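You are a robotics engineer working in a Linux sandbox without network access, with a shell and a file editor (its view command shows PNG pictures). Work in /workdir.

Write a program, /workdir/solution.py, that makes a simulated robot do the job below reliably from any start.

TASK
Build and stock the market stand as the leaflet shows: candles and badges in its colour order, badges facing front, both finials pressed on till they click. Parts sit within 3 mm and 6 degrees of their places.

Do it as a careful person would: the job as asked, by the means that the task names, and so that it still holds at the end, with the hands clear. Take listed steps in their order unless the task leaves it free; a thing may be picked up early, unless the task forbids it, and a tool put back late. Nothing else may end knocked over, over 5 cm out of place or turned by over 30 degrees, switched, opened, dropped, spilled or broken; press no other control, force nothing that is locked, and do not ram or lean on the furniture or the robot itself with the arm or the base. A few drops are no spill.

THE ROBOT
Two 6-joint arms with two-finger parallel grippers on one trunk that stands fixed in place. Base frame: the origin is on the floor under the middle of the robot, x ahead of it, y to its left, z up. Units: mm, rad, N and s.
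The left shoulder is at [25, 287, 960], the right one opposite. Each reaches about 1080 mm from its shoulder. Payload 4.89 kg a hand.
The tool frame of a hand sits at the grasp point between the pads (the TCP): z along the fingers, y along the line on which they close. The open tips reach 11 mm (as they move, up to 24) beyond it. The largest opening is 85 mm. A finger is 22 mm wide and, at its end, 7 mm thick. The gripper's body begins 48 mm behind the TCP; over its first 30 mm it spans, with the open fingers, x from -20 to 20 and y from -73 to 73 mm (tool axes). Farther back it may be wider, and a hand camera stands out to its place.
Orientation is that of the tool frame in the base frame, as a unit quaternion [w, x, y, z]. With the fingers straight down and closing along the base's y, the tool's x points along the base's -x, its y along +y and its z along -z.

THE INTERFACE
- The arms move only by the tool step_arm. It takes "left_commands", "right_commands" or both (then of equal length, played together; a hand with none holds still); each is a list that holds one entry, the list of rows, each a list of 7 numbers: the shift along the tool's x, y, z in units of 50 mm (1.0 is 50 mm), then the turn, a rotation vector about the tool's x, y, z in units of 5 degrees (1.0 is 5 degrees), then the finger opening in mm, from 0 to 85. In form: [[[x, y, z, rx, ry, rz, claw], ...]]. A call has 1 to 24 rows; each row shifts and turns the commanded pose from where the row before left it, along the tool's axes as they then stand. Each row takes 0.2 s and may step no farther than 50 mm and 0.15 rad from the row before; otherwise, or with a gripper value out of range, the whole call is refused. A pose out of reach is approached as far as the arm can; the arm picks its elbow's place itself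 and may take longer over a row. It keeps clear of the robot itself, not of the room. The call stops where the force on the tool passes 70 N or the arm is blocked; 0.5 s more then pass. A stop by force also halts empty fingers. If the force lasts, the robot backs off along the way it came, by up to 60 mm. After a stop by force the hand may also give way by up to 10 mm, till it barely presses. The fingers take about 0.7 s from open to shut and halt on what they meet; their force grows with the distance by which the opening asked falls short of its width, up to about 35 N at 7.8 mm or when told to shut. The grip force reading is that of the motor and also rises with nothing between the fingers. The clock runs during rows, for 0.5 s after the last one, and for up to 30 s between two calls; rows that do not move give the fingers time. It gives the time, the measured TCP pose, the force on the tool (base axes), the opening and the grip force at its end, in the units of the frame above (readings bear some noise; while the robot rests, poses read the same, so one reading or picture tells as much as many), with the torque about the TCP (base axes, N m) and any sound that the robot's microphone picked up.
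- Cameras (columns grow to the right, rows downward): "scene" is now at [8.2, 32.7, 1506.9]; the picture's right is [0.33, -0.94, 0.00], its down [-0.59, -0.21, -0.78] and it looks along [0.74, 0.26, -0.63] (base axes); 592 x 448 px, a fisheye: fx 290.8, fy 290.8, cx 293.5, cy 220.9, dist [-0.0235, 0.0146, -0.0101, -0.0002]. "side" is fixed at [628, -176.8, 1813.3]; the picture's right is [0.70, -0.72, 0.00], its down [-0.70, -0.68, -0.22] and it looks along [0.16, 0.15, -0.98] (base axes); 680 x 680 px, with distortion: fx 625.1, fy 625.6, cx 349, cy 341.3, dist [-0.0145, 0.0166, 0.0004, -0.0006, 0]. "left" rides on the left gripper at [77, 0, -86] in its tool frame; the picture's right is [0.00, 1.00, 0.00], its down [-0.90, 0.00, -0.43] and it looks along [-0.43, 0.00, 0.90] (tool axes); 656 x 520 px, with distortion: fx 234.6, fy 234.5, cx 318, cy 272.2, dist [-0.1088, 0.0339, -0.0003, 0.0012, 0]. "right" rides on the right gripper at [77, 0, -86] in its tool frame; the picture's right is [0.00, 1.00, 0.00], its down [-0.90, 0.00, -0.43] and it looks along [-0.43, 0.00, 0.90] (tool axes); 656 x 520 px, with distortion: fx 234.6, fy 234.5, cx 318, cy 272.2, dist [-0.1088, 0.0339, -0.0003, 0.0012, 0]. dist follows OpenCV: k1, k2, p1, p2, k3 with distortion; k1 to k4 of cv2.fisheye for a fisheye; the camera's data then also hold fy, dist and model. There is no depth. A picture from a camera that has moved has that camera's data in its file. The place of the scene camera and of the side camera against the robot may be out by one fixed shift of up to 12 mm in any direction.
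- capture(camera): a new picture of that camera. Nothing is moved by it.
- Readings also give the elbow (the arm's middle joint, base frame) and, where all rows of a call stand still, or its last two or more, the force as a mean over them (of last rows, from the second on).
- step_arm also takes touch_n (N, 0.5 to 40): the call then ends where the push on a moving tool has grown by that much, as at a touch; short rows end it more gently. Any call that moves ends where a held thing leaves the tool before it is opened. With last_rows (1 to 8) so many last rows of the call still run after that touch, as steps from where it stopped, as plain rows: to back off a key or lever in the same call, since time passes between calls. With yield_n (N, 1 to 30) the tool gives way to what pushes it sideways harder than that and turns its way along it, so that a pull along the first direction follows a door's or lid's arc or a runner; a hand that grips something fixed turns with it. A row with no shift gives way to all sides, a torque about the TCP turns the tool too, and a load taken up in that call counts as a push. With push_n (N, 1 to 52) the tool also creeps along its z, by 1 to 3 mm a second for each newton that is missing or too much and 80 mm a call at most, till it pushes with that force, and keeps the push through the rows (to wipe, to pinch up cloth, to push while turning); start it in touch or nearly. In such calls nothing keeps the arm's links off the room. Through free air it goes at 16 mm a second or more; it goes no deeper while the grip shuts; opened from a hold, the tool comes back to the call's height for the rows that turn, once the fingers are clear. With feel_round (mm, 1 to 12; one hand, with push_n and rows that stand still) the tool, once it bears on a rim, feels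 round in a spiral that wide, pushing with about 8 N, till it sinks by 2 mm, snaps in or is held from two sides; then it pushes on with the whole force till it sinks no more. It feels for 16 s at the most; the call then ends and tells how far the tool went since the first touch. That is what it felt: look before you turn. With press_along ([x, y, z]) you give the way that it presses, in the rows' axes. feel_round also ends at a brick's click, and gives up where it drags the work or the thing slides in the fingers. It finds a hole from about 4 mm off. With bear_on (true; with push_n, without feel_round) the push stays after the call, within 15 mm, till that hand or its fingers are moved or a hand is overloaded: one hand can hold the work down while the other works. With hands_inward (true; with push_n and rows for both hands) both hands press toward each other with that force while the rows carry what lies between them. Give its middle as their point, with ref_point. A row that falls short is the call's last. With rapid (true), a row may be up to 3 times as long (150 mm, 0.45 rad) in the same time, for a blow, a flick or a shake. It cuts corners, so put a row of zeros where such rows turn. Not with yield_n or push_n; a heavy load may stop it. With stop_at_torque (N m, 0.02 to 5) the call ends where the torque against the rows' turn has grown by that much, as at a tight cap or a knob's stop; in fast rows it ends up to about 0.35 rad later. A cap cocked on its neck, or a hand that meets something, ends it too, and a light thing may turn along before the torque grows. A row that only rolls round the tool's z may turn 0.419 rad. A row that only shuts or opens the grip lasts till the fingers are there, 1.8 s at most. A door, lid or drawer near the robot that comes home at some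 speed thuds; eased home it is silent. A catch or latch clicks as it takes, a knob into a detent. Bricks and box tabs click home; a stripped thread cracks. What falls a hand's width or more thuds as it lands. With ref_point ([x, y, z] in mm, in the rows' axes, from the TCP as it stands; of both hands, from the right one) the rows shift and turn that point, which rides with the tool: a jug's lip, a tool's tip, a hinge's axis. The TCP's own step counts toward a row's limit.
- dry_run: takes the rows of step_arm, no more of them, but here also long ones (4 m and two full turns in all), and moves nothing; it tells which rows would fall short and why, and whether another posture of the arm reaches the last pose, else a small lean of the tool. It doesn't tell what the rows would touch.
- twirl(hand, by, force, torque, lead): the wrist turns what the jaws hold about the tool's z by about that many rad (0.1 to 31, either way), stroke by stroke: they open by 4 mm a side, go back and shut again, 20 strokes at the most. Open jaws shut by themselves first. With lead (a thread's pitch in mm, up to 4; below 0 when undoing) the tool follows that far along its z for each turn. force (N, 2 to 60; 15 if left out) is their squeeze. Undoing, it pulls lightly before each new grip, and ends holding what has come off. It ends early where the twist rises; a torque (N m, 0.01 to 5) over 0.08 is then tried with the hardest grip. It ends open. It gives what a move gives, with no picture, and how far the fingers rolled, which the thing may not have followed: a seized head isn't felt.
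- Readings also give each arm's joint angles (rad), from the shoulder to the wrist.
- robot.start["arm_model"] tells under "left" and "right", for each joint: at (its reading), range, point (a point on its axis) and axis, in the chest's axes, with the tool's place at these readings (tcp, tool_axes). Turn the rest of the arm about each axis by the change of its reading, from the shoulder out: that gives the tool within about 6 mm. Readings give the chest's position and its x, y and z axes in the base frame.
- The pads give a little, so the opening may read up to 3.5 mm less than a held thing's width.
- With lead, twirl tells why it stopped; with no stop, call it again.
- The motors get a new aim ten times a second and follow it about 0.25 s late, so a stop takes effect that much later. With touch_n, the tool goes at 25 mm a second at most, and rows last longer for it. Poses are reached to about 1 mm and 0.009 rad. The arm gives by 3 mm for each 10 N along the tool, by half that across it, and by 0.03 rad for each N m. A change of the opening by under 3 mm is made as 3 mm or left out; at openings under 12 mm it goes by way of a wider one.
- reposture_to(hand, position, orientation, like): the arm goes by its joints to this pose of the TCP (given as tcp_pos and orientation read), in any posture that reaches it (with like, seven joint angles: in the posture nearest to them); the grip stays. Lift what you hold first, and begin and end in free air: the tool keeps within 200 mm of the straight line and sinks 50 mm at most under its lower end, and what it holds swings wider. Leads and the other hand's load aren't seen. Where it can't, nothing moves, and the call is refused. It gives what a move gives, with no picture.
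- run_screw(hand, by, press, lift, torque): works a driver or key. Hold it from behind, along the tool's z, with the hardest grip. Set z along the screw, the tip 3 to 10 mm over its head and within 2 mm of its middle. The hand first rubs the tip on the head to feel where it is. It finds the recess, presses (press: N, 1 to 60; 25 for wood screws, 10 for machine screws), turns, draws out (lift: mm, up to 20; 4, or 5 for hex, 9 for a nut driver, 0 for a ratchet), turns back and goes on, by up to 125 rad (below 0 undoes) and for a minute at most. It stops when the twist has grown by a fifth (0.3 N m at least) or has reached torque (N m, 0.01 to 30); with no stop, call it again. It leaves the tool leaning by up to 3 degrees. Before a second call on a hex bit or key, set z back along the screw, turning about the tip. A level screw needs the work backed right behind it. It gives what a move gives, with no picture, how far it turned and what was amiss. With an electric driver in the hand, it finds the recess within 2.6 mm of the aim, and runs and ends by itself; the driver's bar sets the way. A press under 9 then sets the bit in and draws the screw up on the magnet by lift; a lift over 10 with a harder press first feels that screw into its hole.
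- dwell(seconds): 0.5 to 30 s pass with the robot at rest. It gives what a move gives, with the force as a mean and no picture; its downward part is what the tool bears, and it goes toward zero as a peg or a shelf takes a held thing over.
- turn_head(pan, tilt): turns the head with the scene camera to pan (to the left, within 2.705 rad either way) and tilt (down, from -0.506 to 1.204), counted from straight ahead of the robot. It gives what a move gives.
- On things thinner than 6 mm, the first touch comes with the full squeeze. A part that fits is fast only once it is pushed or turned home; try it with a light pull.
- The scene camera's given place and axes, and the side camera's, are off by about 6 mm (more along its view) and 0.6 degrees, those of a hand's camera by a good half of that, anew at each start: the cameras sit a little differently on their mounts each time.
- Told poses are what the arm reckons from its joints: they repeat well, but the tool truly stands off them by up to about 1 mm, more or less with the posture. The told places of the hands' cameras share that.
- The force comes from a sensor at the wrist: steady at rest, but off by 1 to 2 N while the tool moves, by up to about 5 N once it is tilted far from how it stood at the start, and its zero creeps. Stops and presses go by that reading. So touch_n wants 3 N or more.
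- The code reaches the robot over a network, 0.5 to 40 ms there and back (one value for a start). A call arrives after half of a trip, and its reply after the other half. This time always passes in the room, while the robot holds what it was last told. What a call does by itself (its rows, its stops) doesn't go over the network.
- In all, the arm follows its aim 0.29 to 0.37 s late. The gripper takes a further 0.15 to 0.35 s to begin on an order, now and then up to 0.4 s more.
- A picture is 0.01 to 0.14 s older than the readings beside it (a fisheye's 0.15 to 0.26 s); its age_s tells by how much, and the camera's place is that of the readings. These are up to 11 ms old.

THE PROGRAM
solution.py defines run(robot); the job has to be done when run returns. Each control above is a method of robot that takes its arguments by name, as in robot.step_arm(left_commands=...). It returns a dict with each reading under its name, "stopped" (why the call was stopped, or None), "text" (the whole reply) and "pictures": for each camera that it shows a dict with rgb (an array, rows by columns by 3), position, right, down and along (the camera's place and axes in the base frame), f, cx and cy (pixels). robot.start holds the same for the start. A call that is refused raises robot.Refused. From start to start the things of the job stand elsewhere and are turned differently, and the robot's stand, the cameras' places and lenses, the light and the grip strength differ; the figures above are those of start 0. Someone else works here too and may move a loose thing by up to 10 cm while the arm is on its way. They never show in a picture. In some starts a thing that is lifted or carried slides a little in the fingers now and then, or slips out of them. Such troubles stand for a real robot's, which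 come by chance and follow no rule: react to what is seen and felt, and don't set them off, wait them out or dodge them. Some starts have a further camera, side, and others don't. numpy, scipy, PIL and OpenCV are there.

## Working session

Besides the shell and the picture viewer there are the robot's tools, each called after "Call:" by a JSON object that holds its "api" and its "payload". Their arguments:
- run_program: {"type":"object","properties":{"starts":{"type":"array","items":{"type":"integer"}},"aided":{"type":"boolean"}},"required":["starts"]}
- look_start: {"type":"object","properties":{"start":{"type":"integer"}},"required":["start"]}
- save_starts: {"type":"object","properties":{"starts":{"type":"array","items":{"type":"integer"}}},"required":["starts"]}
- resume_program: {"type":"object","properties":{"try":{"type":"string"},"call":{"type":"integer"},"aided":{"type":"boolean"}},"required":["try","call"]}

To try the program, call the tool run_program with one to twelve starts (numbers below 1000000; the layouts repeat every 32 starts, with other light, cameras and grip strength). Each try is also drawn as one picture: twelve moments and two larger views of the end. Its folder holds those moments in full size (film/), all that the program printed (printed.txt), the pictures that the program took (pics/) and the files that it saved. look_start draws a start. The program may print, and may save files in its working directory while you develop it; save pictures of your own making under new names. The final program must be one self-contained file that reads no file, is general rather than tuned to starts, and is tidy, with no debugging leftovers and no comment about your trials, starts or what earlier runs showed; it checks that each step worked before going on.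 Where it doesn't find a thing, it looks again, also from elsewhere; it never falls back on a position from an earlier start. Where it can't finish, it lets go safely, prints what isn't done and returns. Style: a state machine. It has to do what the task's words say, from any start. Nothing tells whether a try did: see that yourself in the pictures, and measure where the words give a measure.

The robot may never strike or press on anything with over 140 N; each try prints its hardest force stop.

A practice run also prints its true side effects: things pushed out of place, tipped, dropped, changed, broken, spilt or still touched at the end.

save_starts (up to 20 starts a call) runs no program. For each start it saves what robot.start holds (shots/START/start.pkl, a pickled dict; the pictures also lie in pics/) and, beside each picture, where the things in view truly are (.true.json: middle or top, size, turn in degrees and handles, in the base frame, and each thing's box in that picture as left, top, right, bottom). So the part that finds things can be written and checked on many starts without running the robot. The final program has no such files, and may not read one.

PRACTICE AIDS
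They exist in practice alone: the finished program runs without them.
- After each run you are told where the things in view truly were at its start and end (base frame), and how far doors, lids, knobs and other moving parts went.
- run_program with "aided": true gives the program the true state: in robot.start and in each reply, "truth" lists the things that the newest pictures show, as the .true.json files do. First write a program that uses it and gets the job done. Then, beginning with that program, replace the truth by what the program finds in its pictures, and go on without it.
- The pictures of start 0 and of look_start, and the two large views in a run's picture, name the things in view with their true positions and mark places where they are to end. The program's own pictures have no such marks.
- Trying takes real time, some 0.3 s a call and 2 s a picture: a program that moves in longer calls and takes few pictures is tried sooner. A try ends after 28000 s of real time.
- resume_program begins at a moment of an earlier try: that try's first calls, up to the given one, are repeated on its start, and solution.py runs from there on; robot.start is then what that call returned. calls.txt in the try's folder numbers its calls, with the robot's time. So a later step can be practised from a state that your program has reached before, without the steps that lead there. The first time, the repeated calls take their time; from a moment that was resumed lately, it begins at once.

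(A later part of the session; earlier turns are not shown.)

Call:
{"api": "run_program", "payload": {"starts": [312,313,314,315,316,317,318,319,320,321]}}

```text
start 312: the program ran to its end; ended at 51 s after 37 calls; force stops 0; side effects: none; picture: runs/047_start312/film.png
truly, at the start (base frame, mm): stall stand base middle [752.0, 62.0, 750.0], turned 167.0 degrees; stepped side middle [900.0, -240.0, 794.0], turned -90.0 degrees; stepped side middle [900.0, -295.0, 794.0], turned -90.0 degrees; badge shelf middle [780.0, 358.0, 762.0], turned -18.0 degrees; candle shelf middle [807.0, 444.0, 762.0], turned -18.0 degrees; badge card middle [707.0, -176.0, 772.0], turned -90.0 degrees; badge card middle [707.0, -292.0, 772.0], turned -90.0 degrees; badge card middle [707.0, -118.0, 772.0], turned -90.0 degrees; badge card middle [707.0, -234.0, 772.0], turned -90.0 degrees; stall candle middle [775.0, -234.0, 786.0], turned -90.0 degrees; stall candle middle [775.0, -118.0, 786.0], turned -90.0 degrees; stall candle middle [775.0, -292.0, 786.0], turned -90.0 degrees; stall candle middle [775.0, -176.0, 786.0], turned -90.0 degrees; sign post middle [945.0, -115.0, 809.0], turned -90.0 degrees; sign post middle [945.0, -175.0, 809.0], turned -90.0 degrees; stall sign middle [757.0, 287.0, 774.0], turned -18.0 degrees
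truly, at the end (base frame, mm): stall stand base middle [752.0, 62.0, 750.0], turned 167.0 degrees; stepped side middle [900.0, -240.0, 794.0], turned -90.0 degrees; stepped side middle [900.0, -295.0, 794.0], turned -90.0 degrees; badge shelf middle [780.0, 358.0, 762.0], turned -18.0 degrees; candle shelf middle [807.0, 444.0, 762.0], turned -18.0 degrees; badge card middle [707.0, -176.0, 772.0], turned -90.0 degrees; badge card middle [707.0, -292.0, 772.0], turned -90.0 degrees; badge card middle [707.0, -118.0, 772.0], turned -90.0 degrees; badge card middle [707.0, -234.0, 772.0], turned -90.0 degrees; stall candle middle [775.0, -234.0, 786.0], turned -90.0 degrees; stall candle middle [775.0, -118.0, 786.0], turned -90.0 degrees; stall candle middle [775.0, -292.0, 786.0], turned -90.0 degrees; stall candle middle [775.0, -176.0, 786.0], turned -90.0 degrees; sign post middle [945.0, -115.0, 809.0], turned -90.0 degrees; sign post middle [945.0, -175.0, 809.0], turned -90.0 degrees; stall sign middle [757.0, 287.0, 774.0], turned -18.0 degrees
The leaflet shows the badges blue, orange, purple, green and the candles yellow, purple, green, red.
 = carry(T, SHAPES[self.kind].corners)[:, 2].max()
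          ~~~~~^^^^^^^^^^^^^^^^^^^^^^^^^^^^^^
  File "solution.py", line 65, in carry
    return np.asarray(points, float) @ T[:3, :3].T + T[:3, 3]
           ~~~~~~~~~~~~~~~~~~~~~~~~~~^~~~~~~~~~~~~
ValueError: matmul: Input operand 1 has a mismatch in its core dimension 0, with gufunc signature (n?,k),(k,m?)->(n?,m?) (size 1 is different from 3)

{'calls': 37, 't': 51.4, 'pics': 12} 80 13

start 313: the program ran to its end; ended at 49 s after 36 calls; force stops 0; side effects: none; picture: runs/047_start313/film.png
truly, at the start (base frame, mm): stall stand base middle [739.0, 122.0, 750.0], turned 142.0 degrees; stepped side middle [900.0, -240.0, 794.0], turned -90.0 degrees; stepped side middle [900.0, -295.0, 794.0], turned -90.0 degrees; badge shelf middle [800.0, 390.0, 762.0], turned 0.0 degrees; candle shelf middle [800.0, 480.0, 762.0], turned 0.0 degrees; badge card middle [707.0, -176.0, 772.0], turned -90.0 degrees; badge card middle [707.0, -292.0, 772.0], turned -90.0 degrees; badge card middle [707.0, -118.0, 772.0], turned -90.0 degrees; badge card middle [707.0, -234.0, 772.0], turned -90.0 degrees; stall candle middle [775.0, -234.0, 786.0], turned -90.0 degrees; stall candle middle [775.0, -118.0, 786.0], turned -90.0 degrees; stall candle middle [775.0, -292.0, 786.0], turned -90.0 degrees; stall candle middle [775.0, -176.0, 786.0], turned -90.0 degrees; sign post middle [945.0, -115.0, 809.0], turned -90.0 degrees; sign post middle [945.0, -175.0, 809.0], turned -90.0 degrees; stall sign middle [800.0, 315.0, 774.0], turned 0.0 degrees
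truly, at the end (base frame, mm): stall stand base middle [739.0, 122.0, 750.0], turned 142.0 degrees; stepped side middle [900.0, -240.0, 794.0], turned -90.0 degrees; stepped side middle [900.0, -295.0, 794.0], turned -90.0 degrees; badge shelf middle [800.0, 390.0, 762.0], turned 0.0 degrees; candle shelf middle [800.0, 480.0, 762.0], turned 0.0 degrees; badge card middle [707.0, -176.0, 772.0], turned -90.0 degrees; badge card middle [707.0, -292.0, 772.0], turned -90.0 degrees; badge card middle [707.0, -118.0, 772.0], turned -90.0 degrees; badge card middle [707.0, -234.0, 772.0], turned -90.0 degrees; stall candle middle [775.0, -234.0, 786.0], turned -90.0 degrees; stall candle middle [775.0, -118.0, 786.0], turned -90.0 degrees; stall candle middle [775.0, -292.0, 786.0], turned -90.0 degrees; stall candle middle [775.0, -176.0, 786.0], turned -90.0 degrees; sign post middle [945.0, -115.0, 809.0], turned -90.0 degrees; sign post middle [945.0, -175.0, 809.0], turned -90.0 degrees; stall sign middle [800.0, 315.0, 774.0], turned 0.0 degrees
The leaflet shows the badges blue, orange, purple, green and the candles yellow, purple, green, red.
 = carry(T, SHAPES[self.kind].corners)[:, 2].max()
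          ~~~~~^^^^^^^^^^^^^^^^^^^^^^^^^^^^^^
  File "solution.py", line 65, in carry
    return np.asarray(points, float) @ T[:3, :3].T + T[:3, 3]
           ~~~~~~~~~~~~~~~~~~~~~~~~~~^~~~~~~~~~~~~
ValueError: matmul: Input operand 1 has a mismatch in its core dimension 0, with gufunc signature (n?,k),(k,m?)->(n?,m?) (size 1 is different from 3)

{'calls': 36, 't': 48.5, 'pics': 12} 66 13

start 314: the program ran to its end; ended at 50 s after 37 calls; force stops 0; side effects: none; picture: runs/047_start314/film.png
truly, at the start (base frame, mm): stall stand base middle [891.0, 50.0, 750.0], turned -172.0 degrees; stepped side middle [984.0, -299.0, 794.0], turned -91.0 degrees; stepped side middle [982.0, -354.0, 794.0], turned -91.0 degrees; badge shelf middle [905.0, 337.0, 762.0], turned 3.0 degrees; candle shelf middle [900.0, 427.0, 762.0], turned 3.0 degrees; badge card middle [793.0, -231.0, 772.0], turned -91.0 degrees; badge card middle [790.0, -346.0, 772.0], turned -91.0 degrees; badge card middle [794.0, -173.0, 772.0], turned -91.0 degrees; badge card middle [791.0, -288.0, 772.0], turned -91.0 degrees; stall candle middle [859.0, -290.0, 786.0], turned -91.0 degrees; stall candle middle [862.0, -174.0, 786.0], turned -91.0 degrees; stall candle middle [858.0, -348.0, 786.0], turned -91.0 degrees; stall candle middle [860.0, -232.0, 786.0], turned -91.0 degrees; sign post middle [1032.0, -175.0, 809.0], turned -91.0 degrees; sign post middle [1030.0, -235.0, 809.0], turned -91.0 degrees; stall sign middle [859.0, 233.0, 772.0], turned -174.0 degrees
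truly, at the end (base frame, mm): stall stand base middle [891.0, 50.0, 750.0], turned -172.0 degrees; stepped side middle [984.0, -299.0, 794.0], turned -91.0 degrees; stepped side middle [982.0, -354.0, 794.0], turned -91.0 degrees; badge shelf middle [905.0, 337.0, 762.0], turned 3.0 degrees; candle shelf middle [900.0, 427.0, 762.0], turned 3.0 degrees; badge card middle [793.0, -231.0, 772.0], turned -91.0 degrees; badge card middle [790.0, -346.0, 772.0], turned -91.0 degrees; badge card middle [794.0, -173.0, 772.0], turned -91.0 degrees; badge card middle [791.0, -288.0, 772.0], turned -91.0 degrees; stall candle middle [859.0, -290.0, 786.0], turned -91.0 degrees; stall candle middle [862.0, -174.0, 786.0], turned -91.0 degrees; stall candle middle [858.0, -348.0, 786.0], turned -91.0 degrees; stall candle middle [860.0, -232.0, 786.0], turned -91.0 degrees; sign post middle [1032.0, -175.0, 809.0], turned -91.0 degrees; sign post middle [1030.0, -235.0, 809.0], turned -91.0 degrees; stall sign middle [859.0, 233.0, 772.0], turned -174.0 degrees
The leaflet shows the badges blue, orange, purple, green and the candles yellow, purple, green, red.
 = carry(T, SHAPES[self.kind].corners)[:, 2].max()
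          ~~~~~^^^^^^^^^^^^^^^^^^^^^^^^^^^^^^
  File "solution.py", line 65, in carry
    return np.asarray(points, float) @ T[:3, :3].T + T[:3, 3]
           ~~~~~~~~~~~~~~~~~~~~~~~~~~^~~~~~~~~~~~~
ValueError: matmul: Input operand 1 has a mismatch in its core dimension 0, with gufunc signature (n?,k),(k,m?)->(n?,m?) (size 1 is different from 3)

{'calls': 37, 't': 50.0, 'pics': 12} 73 19

start 315: the program ran to its end; ended at 50 s after 36 calls; force stops 0; side effects: none; picture: runs/047_start315/film.png
truly, at the start (base frame, mm): stall stand base middle [800.0, 54.0, 750.0], turned 172.0 degrees; stepped side middle [908.0, -244.0, 794.0], turned -90.0 degrees; stepped side middle [907.0, -299.0, 794.0], turned -90.0 degrees; badge shelf middle [756.0, 352.0, 762.0], turned 20.0 degrees; candle shelf middle [825.0, 459.0, 762.0], turned -164.0 degrees; badge card middle [715.0, -180.0, 772.0], turned -90.0 degrees; badge card middle [715.0, -296.0, 772.0], turned -90.0 degrees; badge card middle [715.0, -122.0, 772.0], turned -90.0 degrees; badge card middle [715.0, -238.0, 772.0], turned -90.0 degrees; stall candle middle [783.0, -238.0, 786.0], turned -90.0 degrees; stall candle middle [783.0, -122.0, 786.0], turned -90.0 degrees; stall candle middle [782.0, -296.0, 786.0], turned -90.0 degrees; stall candle middle [783.0, -180.0, 786.0], turned -90.0 degrees; sign post middle [953.0, -119.0, 809.0], turned -90.0 degrees; sign post middle [953.0, -179.0, 809.0], turned -90.0 degrees; stall sign middle [781.0, 282.0, 774.0], turned 20.0 degrees
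truly, at the end (base frame, mm): stall stand base middle [800.0, 54.0, 750.0], turned 172.0 degrees; stepped side middle [908.0, -244.0, 794.0], turned -90.0 degrees; stepped side middle [907.0, -299.0, 794.0], turned -90.0 degrees; badge shelf middle [756.0, 352.0, 762.0], turned 20.0 degrees; candle shelf middle [825.0, 459.0, 762.0], turned -164.0 degrees; badge card middle [715.0, -180.0, 772.0], turned -90.0 degrees; badge card middle [715.0, -296.0, 772.0], turned -90.0 degrees; badge card middle [715.0, -122.0, 772.0], turned -90.0 degrees; badge card middle [715.0, -238.0, 772.0], turned -90.0 degrees; stall candle middle [783.0, -238.0, 786.0], turned -90.0 degrees; stall candle middle [783.0, -122.0, 786.0], turned -90.0 degrees; stall candle middle [782.0, -296.0, 786.0], turned -90.0 degrees; stall candle middle [783.0, -180.0, 786.0], turned -90.0 degrees; sign post middle [953.0, -119.0, 809.0], turned -90.0 degrees; sign post middle [953.0, -179.0, 809.0], turned -90.0 degrees; stall sign middle [781.0, 282.0, 774.0], turned 20.0 degrees
The leaflet shows the badges blue, orange, purple, green and the candles yellow, purple, green, red.
 = carry(T, SHAPES[self.kind].corners)[:, 2].max()
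          ~~~~~^^^^^^^^^^^^^^^^^^^^^^^^^^^^^^
  File "solution.py", line 65, in carry
    return np.asarray(points, float) @ T[:3, :3].T + T[:3, 3]
           ~~~~~~~~~~~~~~~~~~~~~~~~~~^~~~~~~~~~~~~
ValueError: matmul: Input operand 1 has a mismatch in its core dimension 0, with gufunc signature (n?,k),(k,m?)->(n?,m?) (size 1 is different from 3)

{'calls': 36, 't': 49.9, 'pics': 12} 81 14

start 316: the program ran to its end; ended at 49 s after 38 calls; force stops 0; side effects: none; picture: runs/047_start316/film.png
truly, at the start (base frame, mm): stall stand base middle [873.0, 49.0, 750.0], turned 105.0 degrees; stepped side middle [950.0, -290.0, 794.0], turned -90.0 degrees; stepped side middle [950.0, -345.0, 794.0], turned -90.0 degrees; badge shelf middle [850.0, 340.0, 762.0], turned 0.0 degrees; candle shelf middle [881.0, 420.0, 762.0], turned -178.0 degrees; badge card middle [757.0, -226.0, 772.0], turned -90.0 degrees; badge card middle [757.0, -342.0, 772.0], turned -90.0 degrees; badge card middle [757.0, -168.0, 772.0], turned -90.0 degrees; badge card middle [757.0, -284.0, 772.0], turned -90.0 degrees; stall candle middle [825.0, -284.0, 786.0], turned -90.0 degrees; stall candle middle [825.0, -168.0, 786.0], turned -90.0 degrees; stall candle middle [825.0, -342.0, 786.0], turned -90.0 degrees; stall candle middle [825.0, -226.0, 786.0], turned -90.0 degrees; sign post middle [995.0, -165.0, 809.0], turned -90.0 degrees; sign post middle [995.0, -225.0, 809.0], turned -90.0 degrees; stall sign middle [850.0, 265.0, 774.0], turned 0.0 degrees
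truly, at the end (base frame, mm): stall stand base middle [873.0, 49.0, 750.0], turned 105.0 degrees; stepped side middle [950.0, -290.0, 794.0], turned -90.0 degrees; stepped side middle [950.0, -345.0, 794.0], turned -90.0 degrees; badge shelf middle [850.0, 340.0, 762.0], turned 0.0 degrees; candle shelf middle [881.0, 420.0, 762.0], turned -178.0 degrees; badge card middle [757.0, -226.0, 772.0], turned -90.0 degrees; badge card middle [757.0, -342.0, 772.0], turned -90.0 degrees; badge card middle [757.0, -168.0, 772.0], turned -90.0 degrees; badge card middle [757.0, -284.0, 772.0], turned -90.0 degrees; stall candle middle [825.0, -284.0, 786.0], turned -90.0 degrees; stall candle middle [825.0, -168.0, 786.0], turned -90.0 degrees; stall candle middle [825.0, -342.0, 786.0], turned -90.0 degrees; stall candle middle [825.0, -226.0, 786.0], turned -90.0 degrees; sign post middle [995.0, -165.0, 809.0], turned -90.0 degrees; sign post middle [995.0, -225.0, 809.0], turned -90.0 degrees; stall sign middle [850.0, 265.0, 774.0], turned 0.0 degrees
The leaflet shows the badges blue, orange, purple, green and the candles yellow, purple, green, red.
 = carry(T, SHAPES[self.kind].corners)[:, 2].max()
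          ~~~~~^^^^^^^^^^^^^^^^^^^^^^^^^^^^^^
  File "solution.py", line 65, in carry
    return np.asarray(points, float) @ T[:3, :3].T + T[:3, 3]
           ~~~~~~~~~~~~~~~~~~~~~~~~~~^~~~~~~~~~~~~
ValueError: matmul: Input operand 1 has a mismatch in its core dimension 0, with gufunc signature (n?,k),(k,m?)->(n?,m?) (size 1 is different from 3)

{'calls': 38, 't': 49.4, 'pics': 12} 88 19

start 317: the program ran to its end; ended at 51 s after 37 calls; force stops 0; side effects: none; picture: runs/047_start317/film.png
truly, at the start (base frame, mm): stall stand base middle [818.0, 34.0, 750.0], turned 176.0 degrees; stepped side middle [951.0, -352.0, 794.0], turned -93.0 degrees; stepped side middle [948.0, -407.0, 794.0], turned -93.0 degrees; badge shelf middle [850.0, 290.0, 762.0], turned 0.0 degrees; candle shelf middle [850.0, 380.0, 762.0], turned 0.0 degrees; badge card middle [763.0, -277.0, 772.0], turned -93.0 degrees; badge card middle [756.0, -393.0, 772.0], turned -93.0 degrees; badge card middle [766.0, -219.0, 772.0], turned -93.0 degrees; badge card middle [759.0, -335.0, 772.0], turned -93.0 degrees; stall candle middle [827.0, -339.0, 786.0], turned -93.0 degrees; stall candle middle [833.0, -223.0, 786.0], turned -93.0 degrees; stall candle middle [824.0, -397.0, 786.0], turned -93.0 degrees; stall candle middle [830.0, -281.0, 786.0], turned -93.0 degrees; sign post middle [1003.0, -229.0, 809.0], turned -93.0 degrees; sign post middle [1000.0, -289.0, 809.0], turned -93.0 degrees; stall sign middle [850.0, 215.0, 774.0], turned 0.0 degrees
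truly, at the end (base frame, mm): stall stand base middle [818.0, 34.0, 750.0], turned 176.0 degrees; stepped side middle [951.0, -352.0, 794.0], turned -93.0 degrees; stepped side middle [948.0, -407.0, 794.0], turned -93.0 degrees; badge shelf middle [850.0, 290.0, 762.0], turned 0.0 degrees; candle shelf middle [850.0, 380.0, 762.0], turned 0.0 degrees; badge card middle [763.0, -277.0, 772.0], turned -93.0 degrees; badge card middle [756.0, -393.0, 772.0], turned -93.0 degrees; badge card middle [766.0, -219.0, 772.0], turned -93.0 degrees; badge card middle [759.0, -335.0, 772.0], turned -93.0 degrees; stall candle middle [827.0, -339.0, 786.0], turned -93.0 degrees; stall candle middle [833.0, -223.0, 786.0], turned -93.0 degrees; stall candle middle [824.0, -397.0, 786.0], turned -93.0 degrees; stall candle middle [830.0, -281.0, 786.0], turned -93.0 degrees; sign post middle [1003.0, -229.0, 809.0], turned -93.0 degrees; sign post middle [1000.0, -289.0, 809.0], turned -93.0 degrees; stall sign middle [850.0, 215.0, 774.0], turned 0.0 degrees
The leaflet shows the badges blue, orange, purple, green and the candles yellow, purple, green, red.
 = carry(T, SHAPES[self.kind].corners)[:, 2].max()
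          ~~~~~^^^^^^^^^^^^^^^^^^^^^^^^^^^^^^
  File "solution.py", line 65, in carry
    return np.asarray(points, float) @ T[:3, :3].T + T[:3, 3]
           ~~~~~~~~~~~~~~~~~~~~~~~~~~^~~~~~~~~~~~~
ValueError: matmul: Input operand 1 has a mismatch in its core dimension 0, with gufunc signature (n?,k),(k,m?)->(n?,m?) (size 1 is different from 3)

{'calls': 37, 't': 50.5, 'pics': 12} 82 14

start 318: the program ran to its end; ended at 48 s after 37 calls; force stops 0; side effects: none; picture: runs/047_start318/film.png
truly, at the start (base frame, mm): stall stand base middle [797.0, 118.0, 750.0], turned 37.0 degrees; stepped side middle [881.0, -254.0, 794.0], turned -93.0 degrees; stepped side middle [878.0, -308.0, 794.0], turned -93.0 degrees; badge shelf middle [800.0, 390.0, 762.0], turned 0.0 degrees; candle shelf middle [800.0, 480.0, 762.0], turned 0.0 degrees; badge card middle [691.0, -180.0, 772.0], turned -93.0 degrees; badge card middle [686.0, -296.0, 772.0], turned -93.0 degrees; badge card middle [694.0, -123.0, 772.0], turned -93.0 degrees; badge card middle [689.0, -238.0, 772.0], turned -93.0 degrees; stall candle middle [756.0, -242.0, 786.0], turned -93.0 degrees; stall candle middle [762.0, -126.0, 786.0], turned -93.0 degrees; stall candle middle [753.0, -300.0, 786.0], turned -93.0 degrees; stall candle middle [759.0, -184.0, 786.0], turned -93.0 degrees; sign post middle [932.0, -131.0, 809.0], turned -93.0 degrees; sign post middle [929.0, -191.0, 809.0], turned -93.0 degrees; stall sign middle [800.0, 315.0, 774.0], turned 0.0 degrees
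truly, at the end (base frame, mm): stall stand base middle [797.0, 118.0, 750.0], turned 37.0 degrees; stepped side middle [881.0, -254.0, 794.0], turned -93.0 degrees; stepped side middle [878.0, -308.0, 794.0], turned -93.0 degrees; badge shelf middle [800.0, 390.0, 762.0], turned 0.0 degrees; candle shelf middle [800.0, 480.0, 762.0], turned 0.0 degrees; badge card middle [691.0, -180.0, 772.0], turned -93.0 degrees; badge card middle [686.0, -296.0, 772.0], turned -93.0 degrees; badge card middle [694.0, -123.0, 772.0], turned -93.0 degrees; badge card middle [689.0, -238.0, 772.0], turned -93.0 degrees; stall candle middle [756.0, -242.0, 786.0], turned -93.0 degrees; stall candle middle [762.0, -126.0, 786.0], turned -93.0 degrees; stall candle middle [753.0, -300.0, 786.0], turned -93.0 degrees; stall candle middle [759.0, -184.0, 786.0], turned -93.0 degrees; sign post middle [932.0, -131.0, 809.0], turned -93.0 degrees; sign post middle [929.0, -191.0, 809.0], turned -93.0 degrees; stall sign middle [800.0, 315.0, 774.0], turned 0.0 degrees
The leaflet shows the badges blue, orange, purple, green and the candles yellow, purple, green, red.
 = carry(T, SHAPES[self.kind].corners)[:, 2].max()
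          ~~~~~^^^^^^^^^^^^^^^^^^^^^^^^^^^^^^
  File "solution.py", line 65, in carry
    return np.asarray(points, float) @ T[:3, :3].T + T[:3, 3]
           ~~~~~~~~~~~~~~~~~~~~~~~~~~^~~~~~~~~~~~~
ValueError: matmul: Input operand 1 has a mismatch in its core dimension 0, with gufunc signature (n?,k),(k,m?)->(n?,m?) (size 1 is different from 3)

{'calls': 37, 't': 48.4, 'pics': 12} 77 13

start 319: the program ran to its end; ended at 52 s after 37 calls; force stops 0; side effects: none; picture: runs/047_start319/film.png
truly, at the start (base frame, mm): stall stand base middle [739.0, 56.0, 750.0], turned -139.0 degrees; stepped side middle [900.0, -290.0, 794.0], turned -90.0 degrees; stepped side middle [900.0, -345.0, 794.0], turned -90.0 degrees; badge shelf middle [796.0, 331.0, 762.0], turned -1.0 degrees; candle shelf middle [798.0, 421.0, 762.0], turned -1.0 degrees; badge card middle [707.0, -226.0, 772.0], turned -90.0 degrees; badge card middle [707.0, -342.0, 772.0], turned -90.0 degrees; badge card middle [707.0, -168.0, 772.0], turned -90.0 degrees; badge card middle [707.0, -284.0, 772.0], turned -90.0 degrees; stall candle middle [775.0, -284.0, 786.0], turned -90.0 degrees; stall candle middle [775.0, -168.0, 786.0], turned -90.0 degrees; stall candle middle [775.0, -342.0, 786.0], turned -90.0 degrees; stall candle middle [775.0, -226.0, 786.0], turned -90.0 degrees; sign post middle [945.0, -165.0, 809.0], turned -90.0 degrees; sign post middle [945.0, -225.0, 809.0], turned -90.0 degrees; stall sign middle [794.0, 256.0, 774.0], turned -1.0 degrees
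truly, at the end (base frame, mm): stall stand base middle [739.0, 56.0, 750.0], turned -139.0 degrees; stepped side middle [900.0, -290.0, 794.0], turned -90.0 degrees; stepped side middle [900.0, -345.0, 794.0], turned -90.0 degrees; badge shelf middle [796.0, 331.0, 762.0], turned -1.0 degrees; candle shelf middle [798.0, 421.0, 762.0], turned -1.0 degrees; badge card middle [707.0, -226.0, 772.0], turned -90.0 degrees; badge card middle [707.0, -342.0, 772.0], turned -90.0 degrees; badge card middle [707.0, -168.0, 772.0], turned -90.0 degrees; badge card middle [707.0, -284.0, 772.0], turned -90.0 degrees; stall candle middle [775.0, -284.0, 786.0], turned -90.0 degrees; stall candle middle [775.0, -168.0, 786.0], turned -90.0 degrees; stall candle middle [775.0, -342.0, 786.0], turned -90.0 degrees; stall candle middle [775.0, -226.0, 786.0], turned -90.0 degrees; sign post middle [945.0, -165.0, 809.0], turned -90.0 degrees; sign post middle [945.0, -225.0, 809.0], turned -90.0 degrees; stall sign middle [794.0, 256.0, 774.0], turned -1.0 degrees
The leaflet shows the badges blue, orange, purple, green and the candles yellow, purple, green, red.
 = carry(T, SHAPES[self.kind].corners)[:, 2].max()
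          ~~~~~^^^^^^^^^^^^^^^^^^^^^^^^^^^^^^
  File "solution.py", line 65, in carry
    return np.asarray(points, float) @ T[:3, :3].T + T[:3, 3]
           ~~~~~~~~~~~~~~~~~~~~~~~~~~^~~~~~~~~~~~~
ValueError: matmul: Input operand 1 has a mismatch in its core dimension 0, with gufunc signature (n?,k),(k,m?)->(n?,m?) (size 1 is different from 3)

{'calls': 37, 't': 52.2, 'pics': 12} 84 18

start 320: the program ran to its end; ended at 49 s after 36 calls; force stops 0; side effects: none; picture: runs/047_start320/film.png
truly, at the start (base frame, mm): stall stand base middle [777.0, -14.0, 750.0], turned 99.0 degrees; stepped side middle [950.0, -340.0, 794.0], turned -90.0 degrees; stepped side middle [950.0, -395.0, 794.0], turned -90.0 degrees; badge shelf middle [847.0, 276.0, 762.0], turned -1.0 degrees; candle shelf middle [848.0, 366.0, 762.0], turned -1.0 degrees; badge card middle [757.0, -276.0, 772.0], turned -90.0 degrees; badge card middle [757.0, -392.0, 772.0], turned -90.0 degrees; badge card middle [757.0, -218.0, 772.0], turned -90.0 degrees; badge card middle [757.0, -334.0, 772.0], turned -90.0 degrees; stall candle middle [825.0, -334.0, 786.0], turned -90.0 degrees; stall candle middle [825.0, -218.0, 786.0], turned -90.0 degrees; stall candle middle [825.0, -392.0, 786.0], turned -90.0 degrees; stall candle middle [825.0, -276.0, 786.0], turned -90.0 degrees; sign post middle [995.0, -215.0, 809.0], turned -90.0 degrees; sign post middle [995.0, -275.0, 809.0], turned -90.0 degrees; stall sign middle [846.0, 201.0, 774.0], turned -1.0 degrees
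truly, at the end (base frame, mm): stall stand base middle [777.0, -14.0, 750.0], turned 99.0 degrees; stepped side middle [950.0, -340.0, 794.0], turned -90.0 degrees; stepped side middle [950.0, -395.0, 794.0], turned -90.0 degrees; badge shelf middle [847.0, 276.0, 762.0], turned -1.0 degrees; candle shelf middle [848.0, 366.0, 762.0], turned -1.0 degrees; badge card middle [757.0, -276.0, 772.0], turned -90.0 degrees; badge card middle [757.0, -392.0, 772.0], turned -90.0 degrees; badge card middle [757.0, -218.0, 772.0], turned -90.0 degrees; badge card middle [757.0, -334.0, 772.0], turned -90.0 degrees; stall candle middle [825.0, -334.0, 786.0], turned -90.0 degrees; stall candle middle [825.0, -218.0, 786.0], turned -90.0 degrees; stall candle middle [825.0, -392.0, 786.0], turned -90.0 degrees; stall candle middle [825.0, -276.0, 786.0], turned -90.0 degrees; sign post middle [995.0, -215.0, 809.0], turned -90.0 degrees; sign post middle [995.0, -275.0, 809.0], turned -90.0 degrees; stall sign middle [846.0, 201.0, 774.0], turned -1.0 degrees
The leaflet shows the badges blue, orange, purple, green and the candles yellow, purple, green, red.
 = carry(T, SHAPES[self.kind].corners)[:, 2].max()
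          ~~~~~^^^^^^^^^^^^^^^^^^^^^^^^^^^^^^
  File "solution.py", line 65, in carry
    return np.asarray(points, float) @ T[:3, :3].T + T[:3, 3]
           ~~~~~~~~~~~~~~~~~~~~~~~~~~^~~~~~~~~~~~~
ValueError: matmul: Input operand 1 has a mismatch in its core dimension 0, with gufunc signature (n?,k),(k,m?)->(n?,m?) (size 1 is different from 3)

{'calls': 36, 't': 49.1, 'pics': 12} 83 14

start 321: the program ran to its end; ended at 50 s after 37 calls; force stops 0; side effects: none; picture: runs/047_start321/film.png
truly, at the start (base frame, mm): stall stand base middle [717.0, -5.0, 750.0], turned 88.0 degrees; stepped side middle [887.0, -343.0, 794.0], turned -90.0 degrees; stepped side middle [887.0, -398.0, 794.0], turned -90.0 degrees; badge shelf middle [755.0, 275.0, 762.0], turned 175.0 degrees; candle shelf middle [707.0, 382.0, 762.0], turned -6.0 degrees; badge card middle [695.0, -277.0, 772.0], turned -90.0 degrees; badge card middle [694.0, -393.0, 772.0], turned -90.0 degrees; badge card middle [696.0, -219.0, 772.0], turned -90.0 degrees; badge card middle [695.0, -335.0, 772.0], turned -90.0 degrees; stall candle middle [762.0, -336.0, 786.0], turned -90.0 degrees; stall candle middle [763.0, -220.0, 786.0], turned -90.0 degrees; stall candle middle [762.0, -394.0, 786.0], turned -90.0 degrees; stall candle middle [763.0, -278.0, 786.0], turned -90.0 degrees; sign post middle [933.0, -218.0, 809.0], turned -90.0 degrees; sign post middle [933.0, -278.0, 809.0], turned -90.0 degrees; stall sign middle [683.0, 201.0, 771.0], turned -179.0 degrees
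truly, at the end (base frame, mm): stall stand base middle [717.0, -5.0, 750.0], turned 88.0 degrees; stepped side middle [887.0, -343.0, 794.0], turned -90.0 degrees; stepped side middle [887.0, -398.0, 794.0], turned -90.0 degrees; badge shelf middle [755.0, 275.0, 762.0], turned 175.0 degrees; candle shelf middle [707.0, 382.0, 762.0], turned -6.0 degrees; badge card middle [695.0, -277.0, 772.0], turned -90.0 degrees; badge card middle [694.0, -393.0, 772.0], turned -90.0 degrees; badge card middle [696.0, -219.0, 772.0], turned -90.0 degrees; badge card middle [695.0, -335.0, 772.0], turned -90.0 degrees; stall candle middle [762.0, -336.0, 786.0], turned -90.0 degrees; stall candle middle [763.0, -220.0, 786.0], turned -90.0 degrees; stall candle middle [762.0, -394.0, 786.0], turned -90.0 degrees; stall candle middle [763.0, -278.0, 786.0], turned -90.0 degrees; sign post middle [933.0, -218.0, 809.0], turned -90.0 degrees; sign post middle [933.0, -278.0, 809.0], turned -90.0 degrees; stall sign middle [683.0, 201.0, 771.0], turned -179.0 degrees
The leaflet shows the badges blue, orange, purple, green and the candles yellow, purple, green, red.
 = carry(T, SHAPES[self.kind].corners)[:, 2].max()
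          ~~~~~^^^^^^^^^^^^^^^^^^^^^^^^^^^^^^
  File "solution.py", line 65, in carry
    return np.asarray(points, float) @ T[:3, :3].T + T[:3, 3]
           ~~~~~~~~~~~~~~~~~~~~~~~~~~^~~~~~~~~~~~~
ValueError: matmul: Input operand 1 has a mismatch in its core dimension 0, with gufunc signature (n?,k),(k,m?)->(n?,m?) (size 1 is different from 3)

{'calls': 37, 't': 50.1, 'pics': 12} 90 18
```

```bash
cd /workdir && ls && grep -n "def rise" -A32 src/f_plan.py && grep -n "rise(" src/*.py
```

```text
__pycache__
build.sh
dev
drop.sh
log.txt
pics
runs
sheet.py
shots
solution.py
src
start0
swap.py
tab.py
v
101:    def rise(self, T, tools):
102-        """How far the hand has to rise from these poses to be clear of a part at the pose T."""
103-        top = carry(T, SHAPES[self.kind].corners)[:, 2].max()
104-        return self.clear if lean_of(T) < 6 else np.maximum(self.clear, top + 35 - tools[..., 2, 3])
105-
106-    def strains(self, hand, T, grip):
107-        """The tool's poses for a grip on each turn of a part at T, and their strain there and on the way up."""
108-        tools = T @ self.turns @ grip
109-        raised = tools.copy()
110-        raised[..., 2, 3] += self.rise(T, tools)
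111-        return tools, np.maximum(hand.strain(tools), hand.strain(raised))
112-
113-
114-def holds_along(floor, bearing):
115-    return [(shift(x, 0, floor), bearing, (x / 45) ** 2) for x in (0, -25, 25, -50, 50, -75, 75)]
116-
117-
118-HANDLING = {handling.kind: handling for handling in (
119-    Handling("base", [(shift(x, 0, 14.5) @ turn(EZ, 90), 2.5, 0) for x in (-140, 140)], 20, 1, (), None, 25,
120-             slacks=(3,), tilts=(0,)),
121-    Handling("side", [(shift(10, 0, 42), 15, 0), (shift(30, 0, 56), 15, 0.8), (shift(-24, 0, 22), 15, 1.2)],
122-             9, 1, (12,), (0, 5.5), 66),
123-    Handling("candle shelf", holds_along(1.5, 6), 54, 2, (16,), (5, 0), 35),
124-    Handling("badge shelf", holds_along(1.5, 6), 54, 2, (16,), (5, 0), 35),
125-    Handling("badge", [(shift(0, -2, 21), 9, 0)], 6, 1, (9,), (0, 3.5), 45, slacks=(9, 5.5)),
126-    Handling("candle", [(shift(z=55), 12, 0)], 22, 24, (48,), (0, 4.5), 60),
127-    Handling("post", [(shift(z=60), 13, 0), (shift(z=68), 9, 0.5)], 14, 24, (11,), (0, 4.5), 72),
128-    Handling("sign", holds_along(14, 11), 16, 2, (46, 37), (0, 4.5), 58),
129-    Handling("finial", [(shift(z=2.5), 5.5, 0)], 20, 24, (9,), None, 30),
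130-)}
131-
132-
133-# Where a fallen part can be pinched: point, closing line, width, heights of the point over the finger tips, cost.
src/e_arm.py:141:    def rise(self, height, step=45.0, **options):
src/e_arm.py:152:            self.rise(pressed / STIFFNESS)
src/f_plan.py:101:    def rise(self, T, tools):
src/f_plan.py:110:        raised[..., 2, 3] += self.rise(T, tools)
src/f_plan.py:207:            best.clear = handling.rise(start, ends[0][0][a])
src/g_job.py:108:        clear = HANDLING[part.kind].rise(part.world(), hand.tool)
src/g_job.py:117:            free = hand.rise(start[2, 3] + height - hand.tool[2, 3], 3.5, touch_n=4.5)
src/g_job.py:374:                hand.rise(-1.2)
src/g_job.py:380:            hand.rise(30, 10)
src/g_job.py:405:            hand.rise(-4, 1.0, touch_n=3.5)
src/g_job.py:536:        hand.rise(hop + 0.5 - self.offset()[2])
src/g_job.py:623:            hand.rise(-10, 1.5, touch_n=4)
src/g_job.py:630:        hand.rise(30, 10)
src/g_job.py:696:            hand.rise(-8, 1.5, touch_n=5)
```

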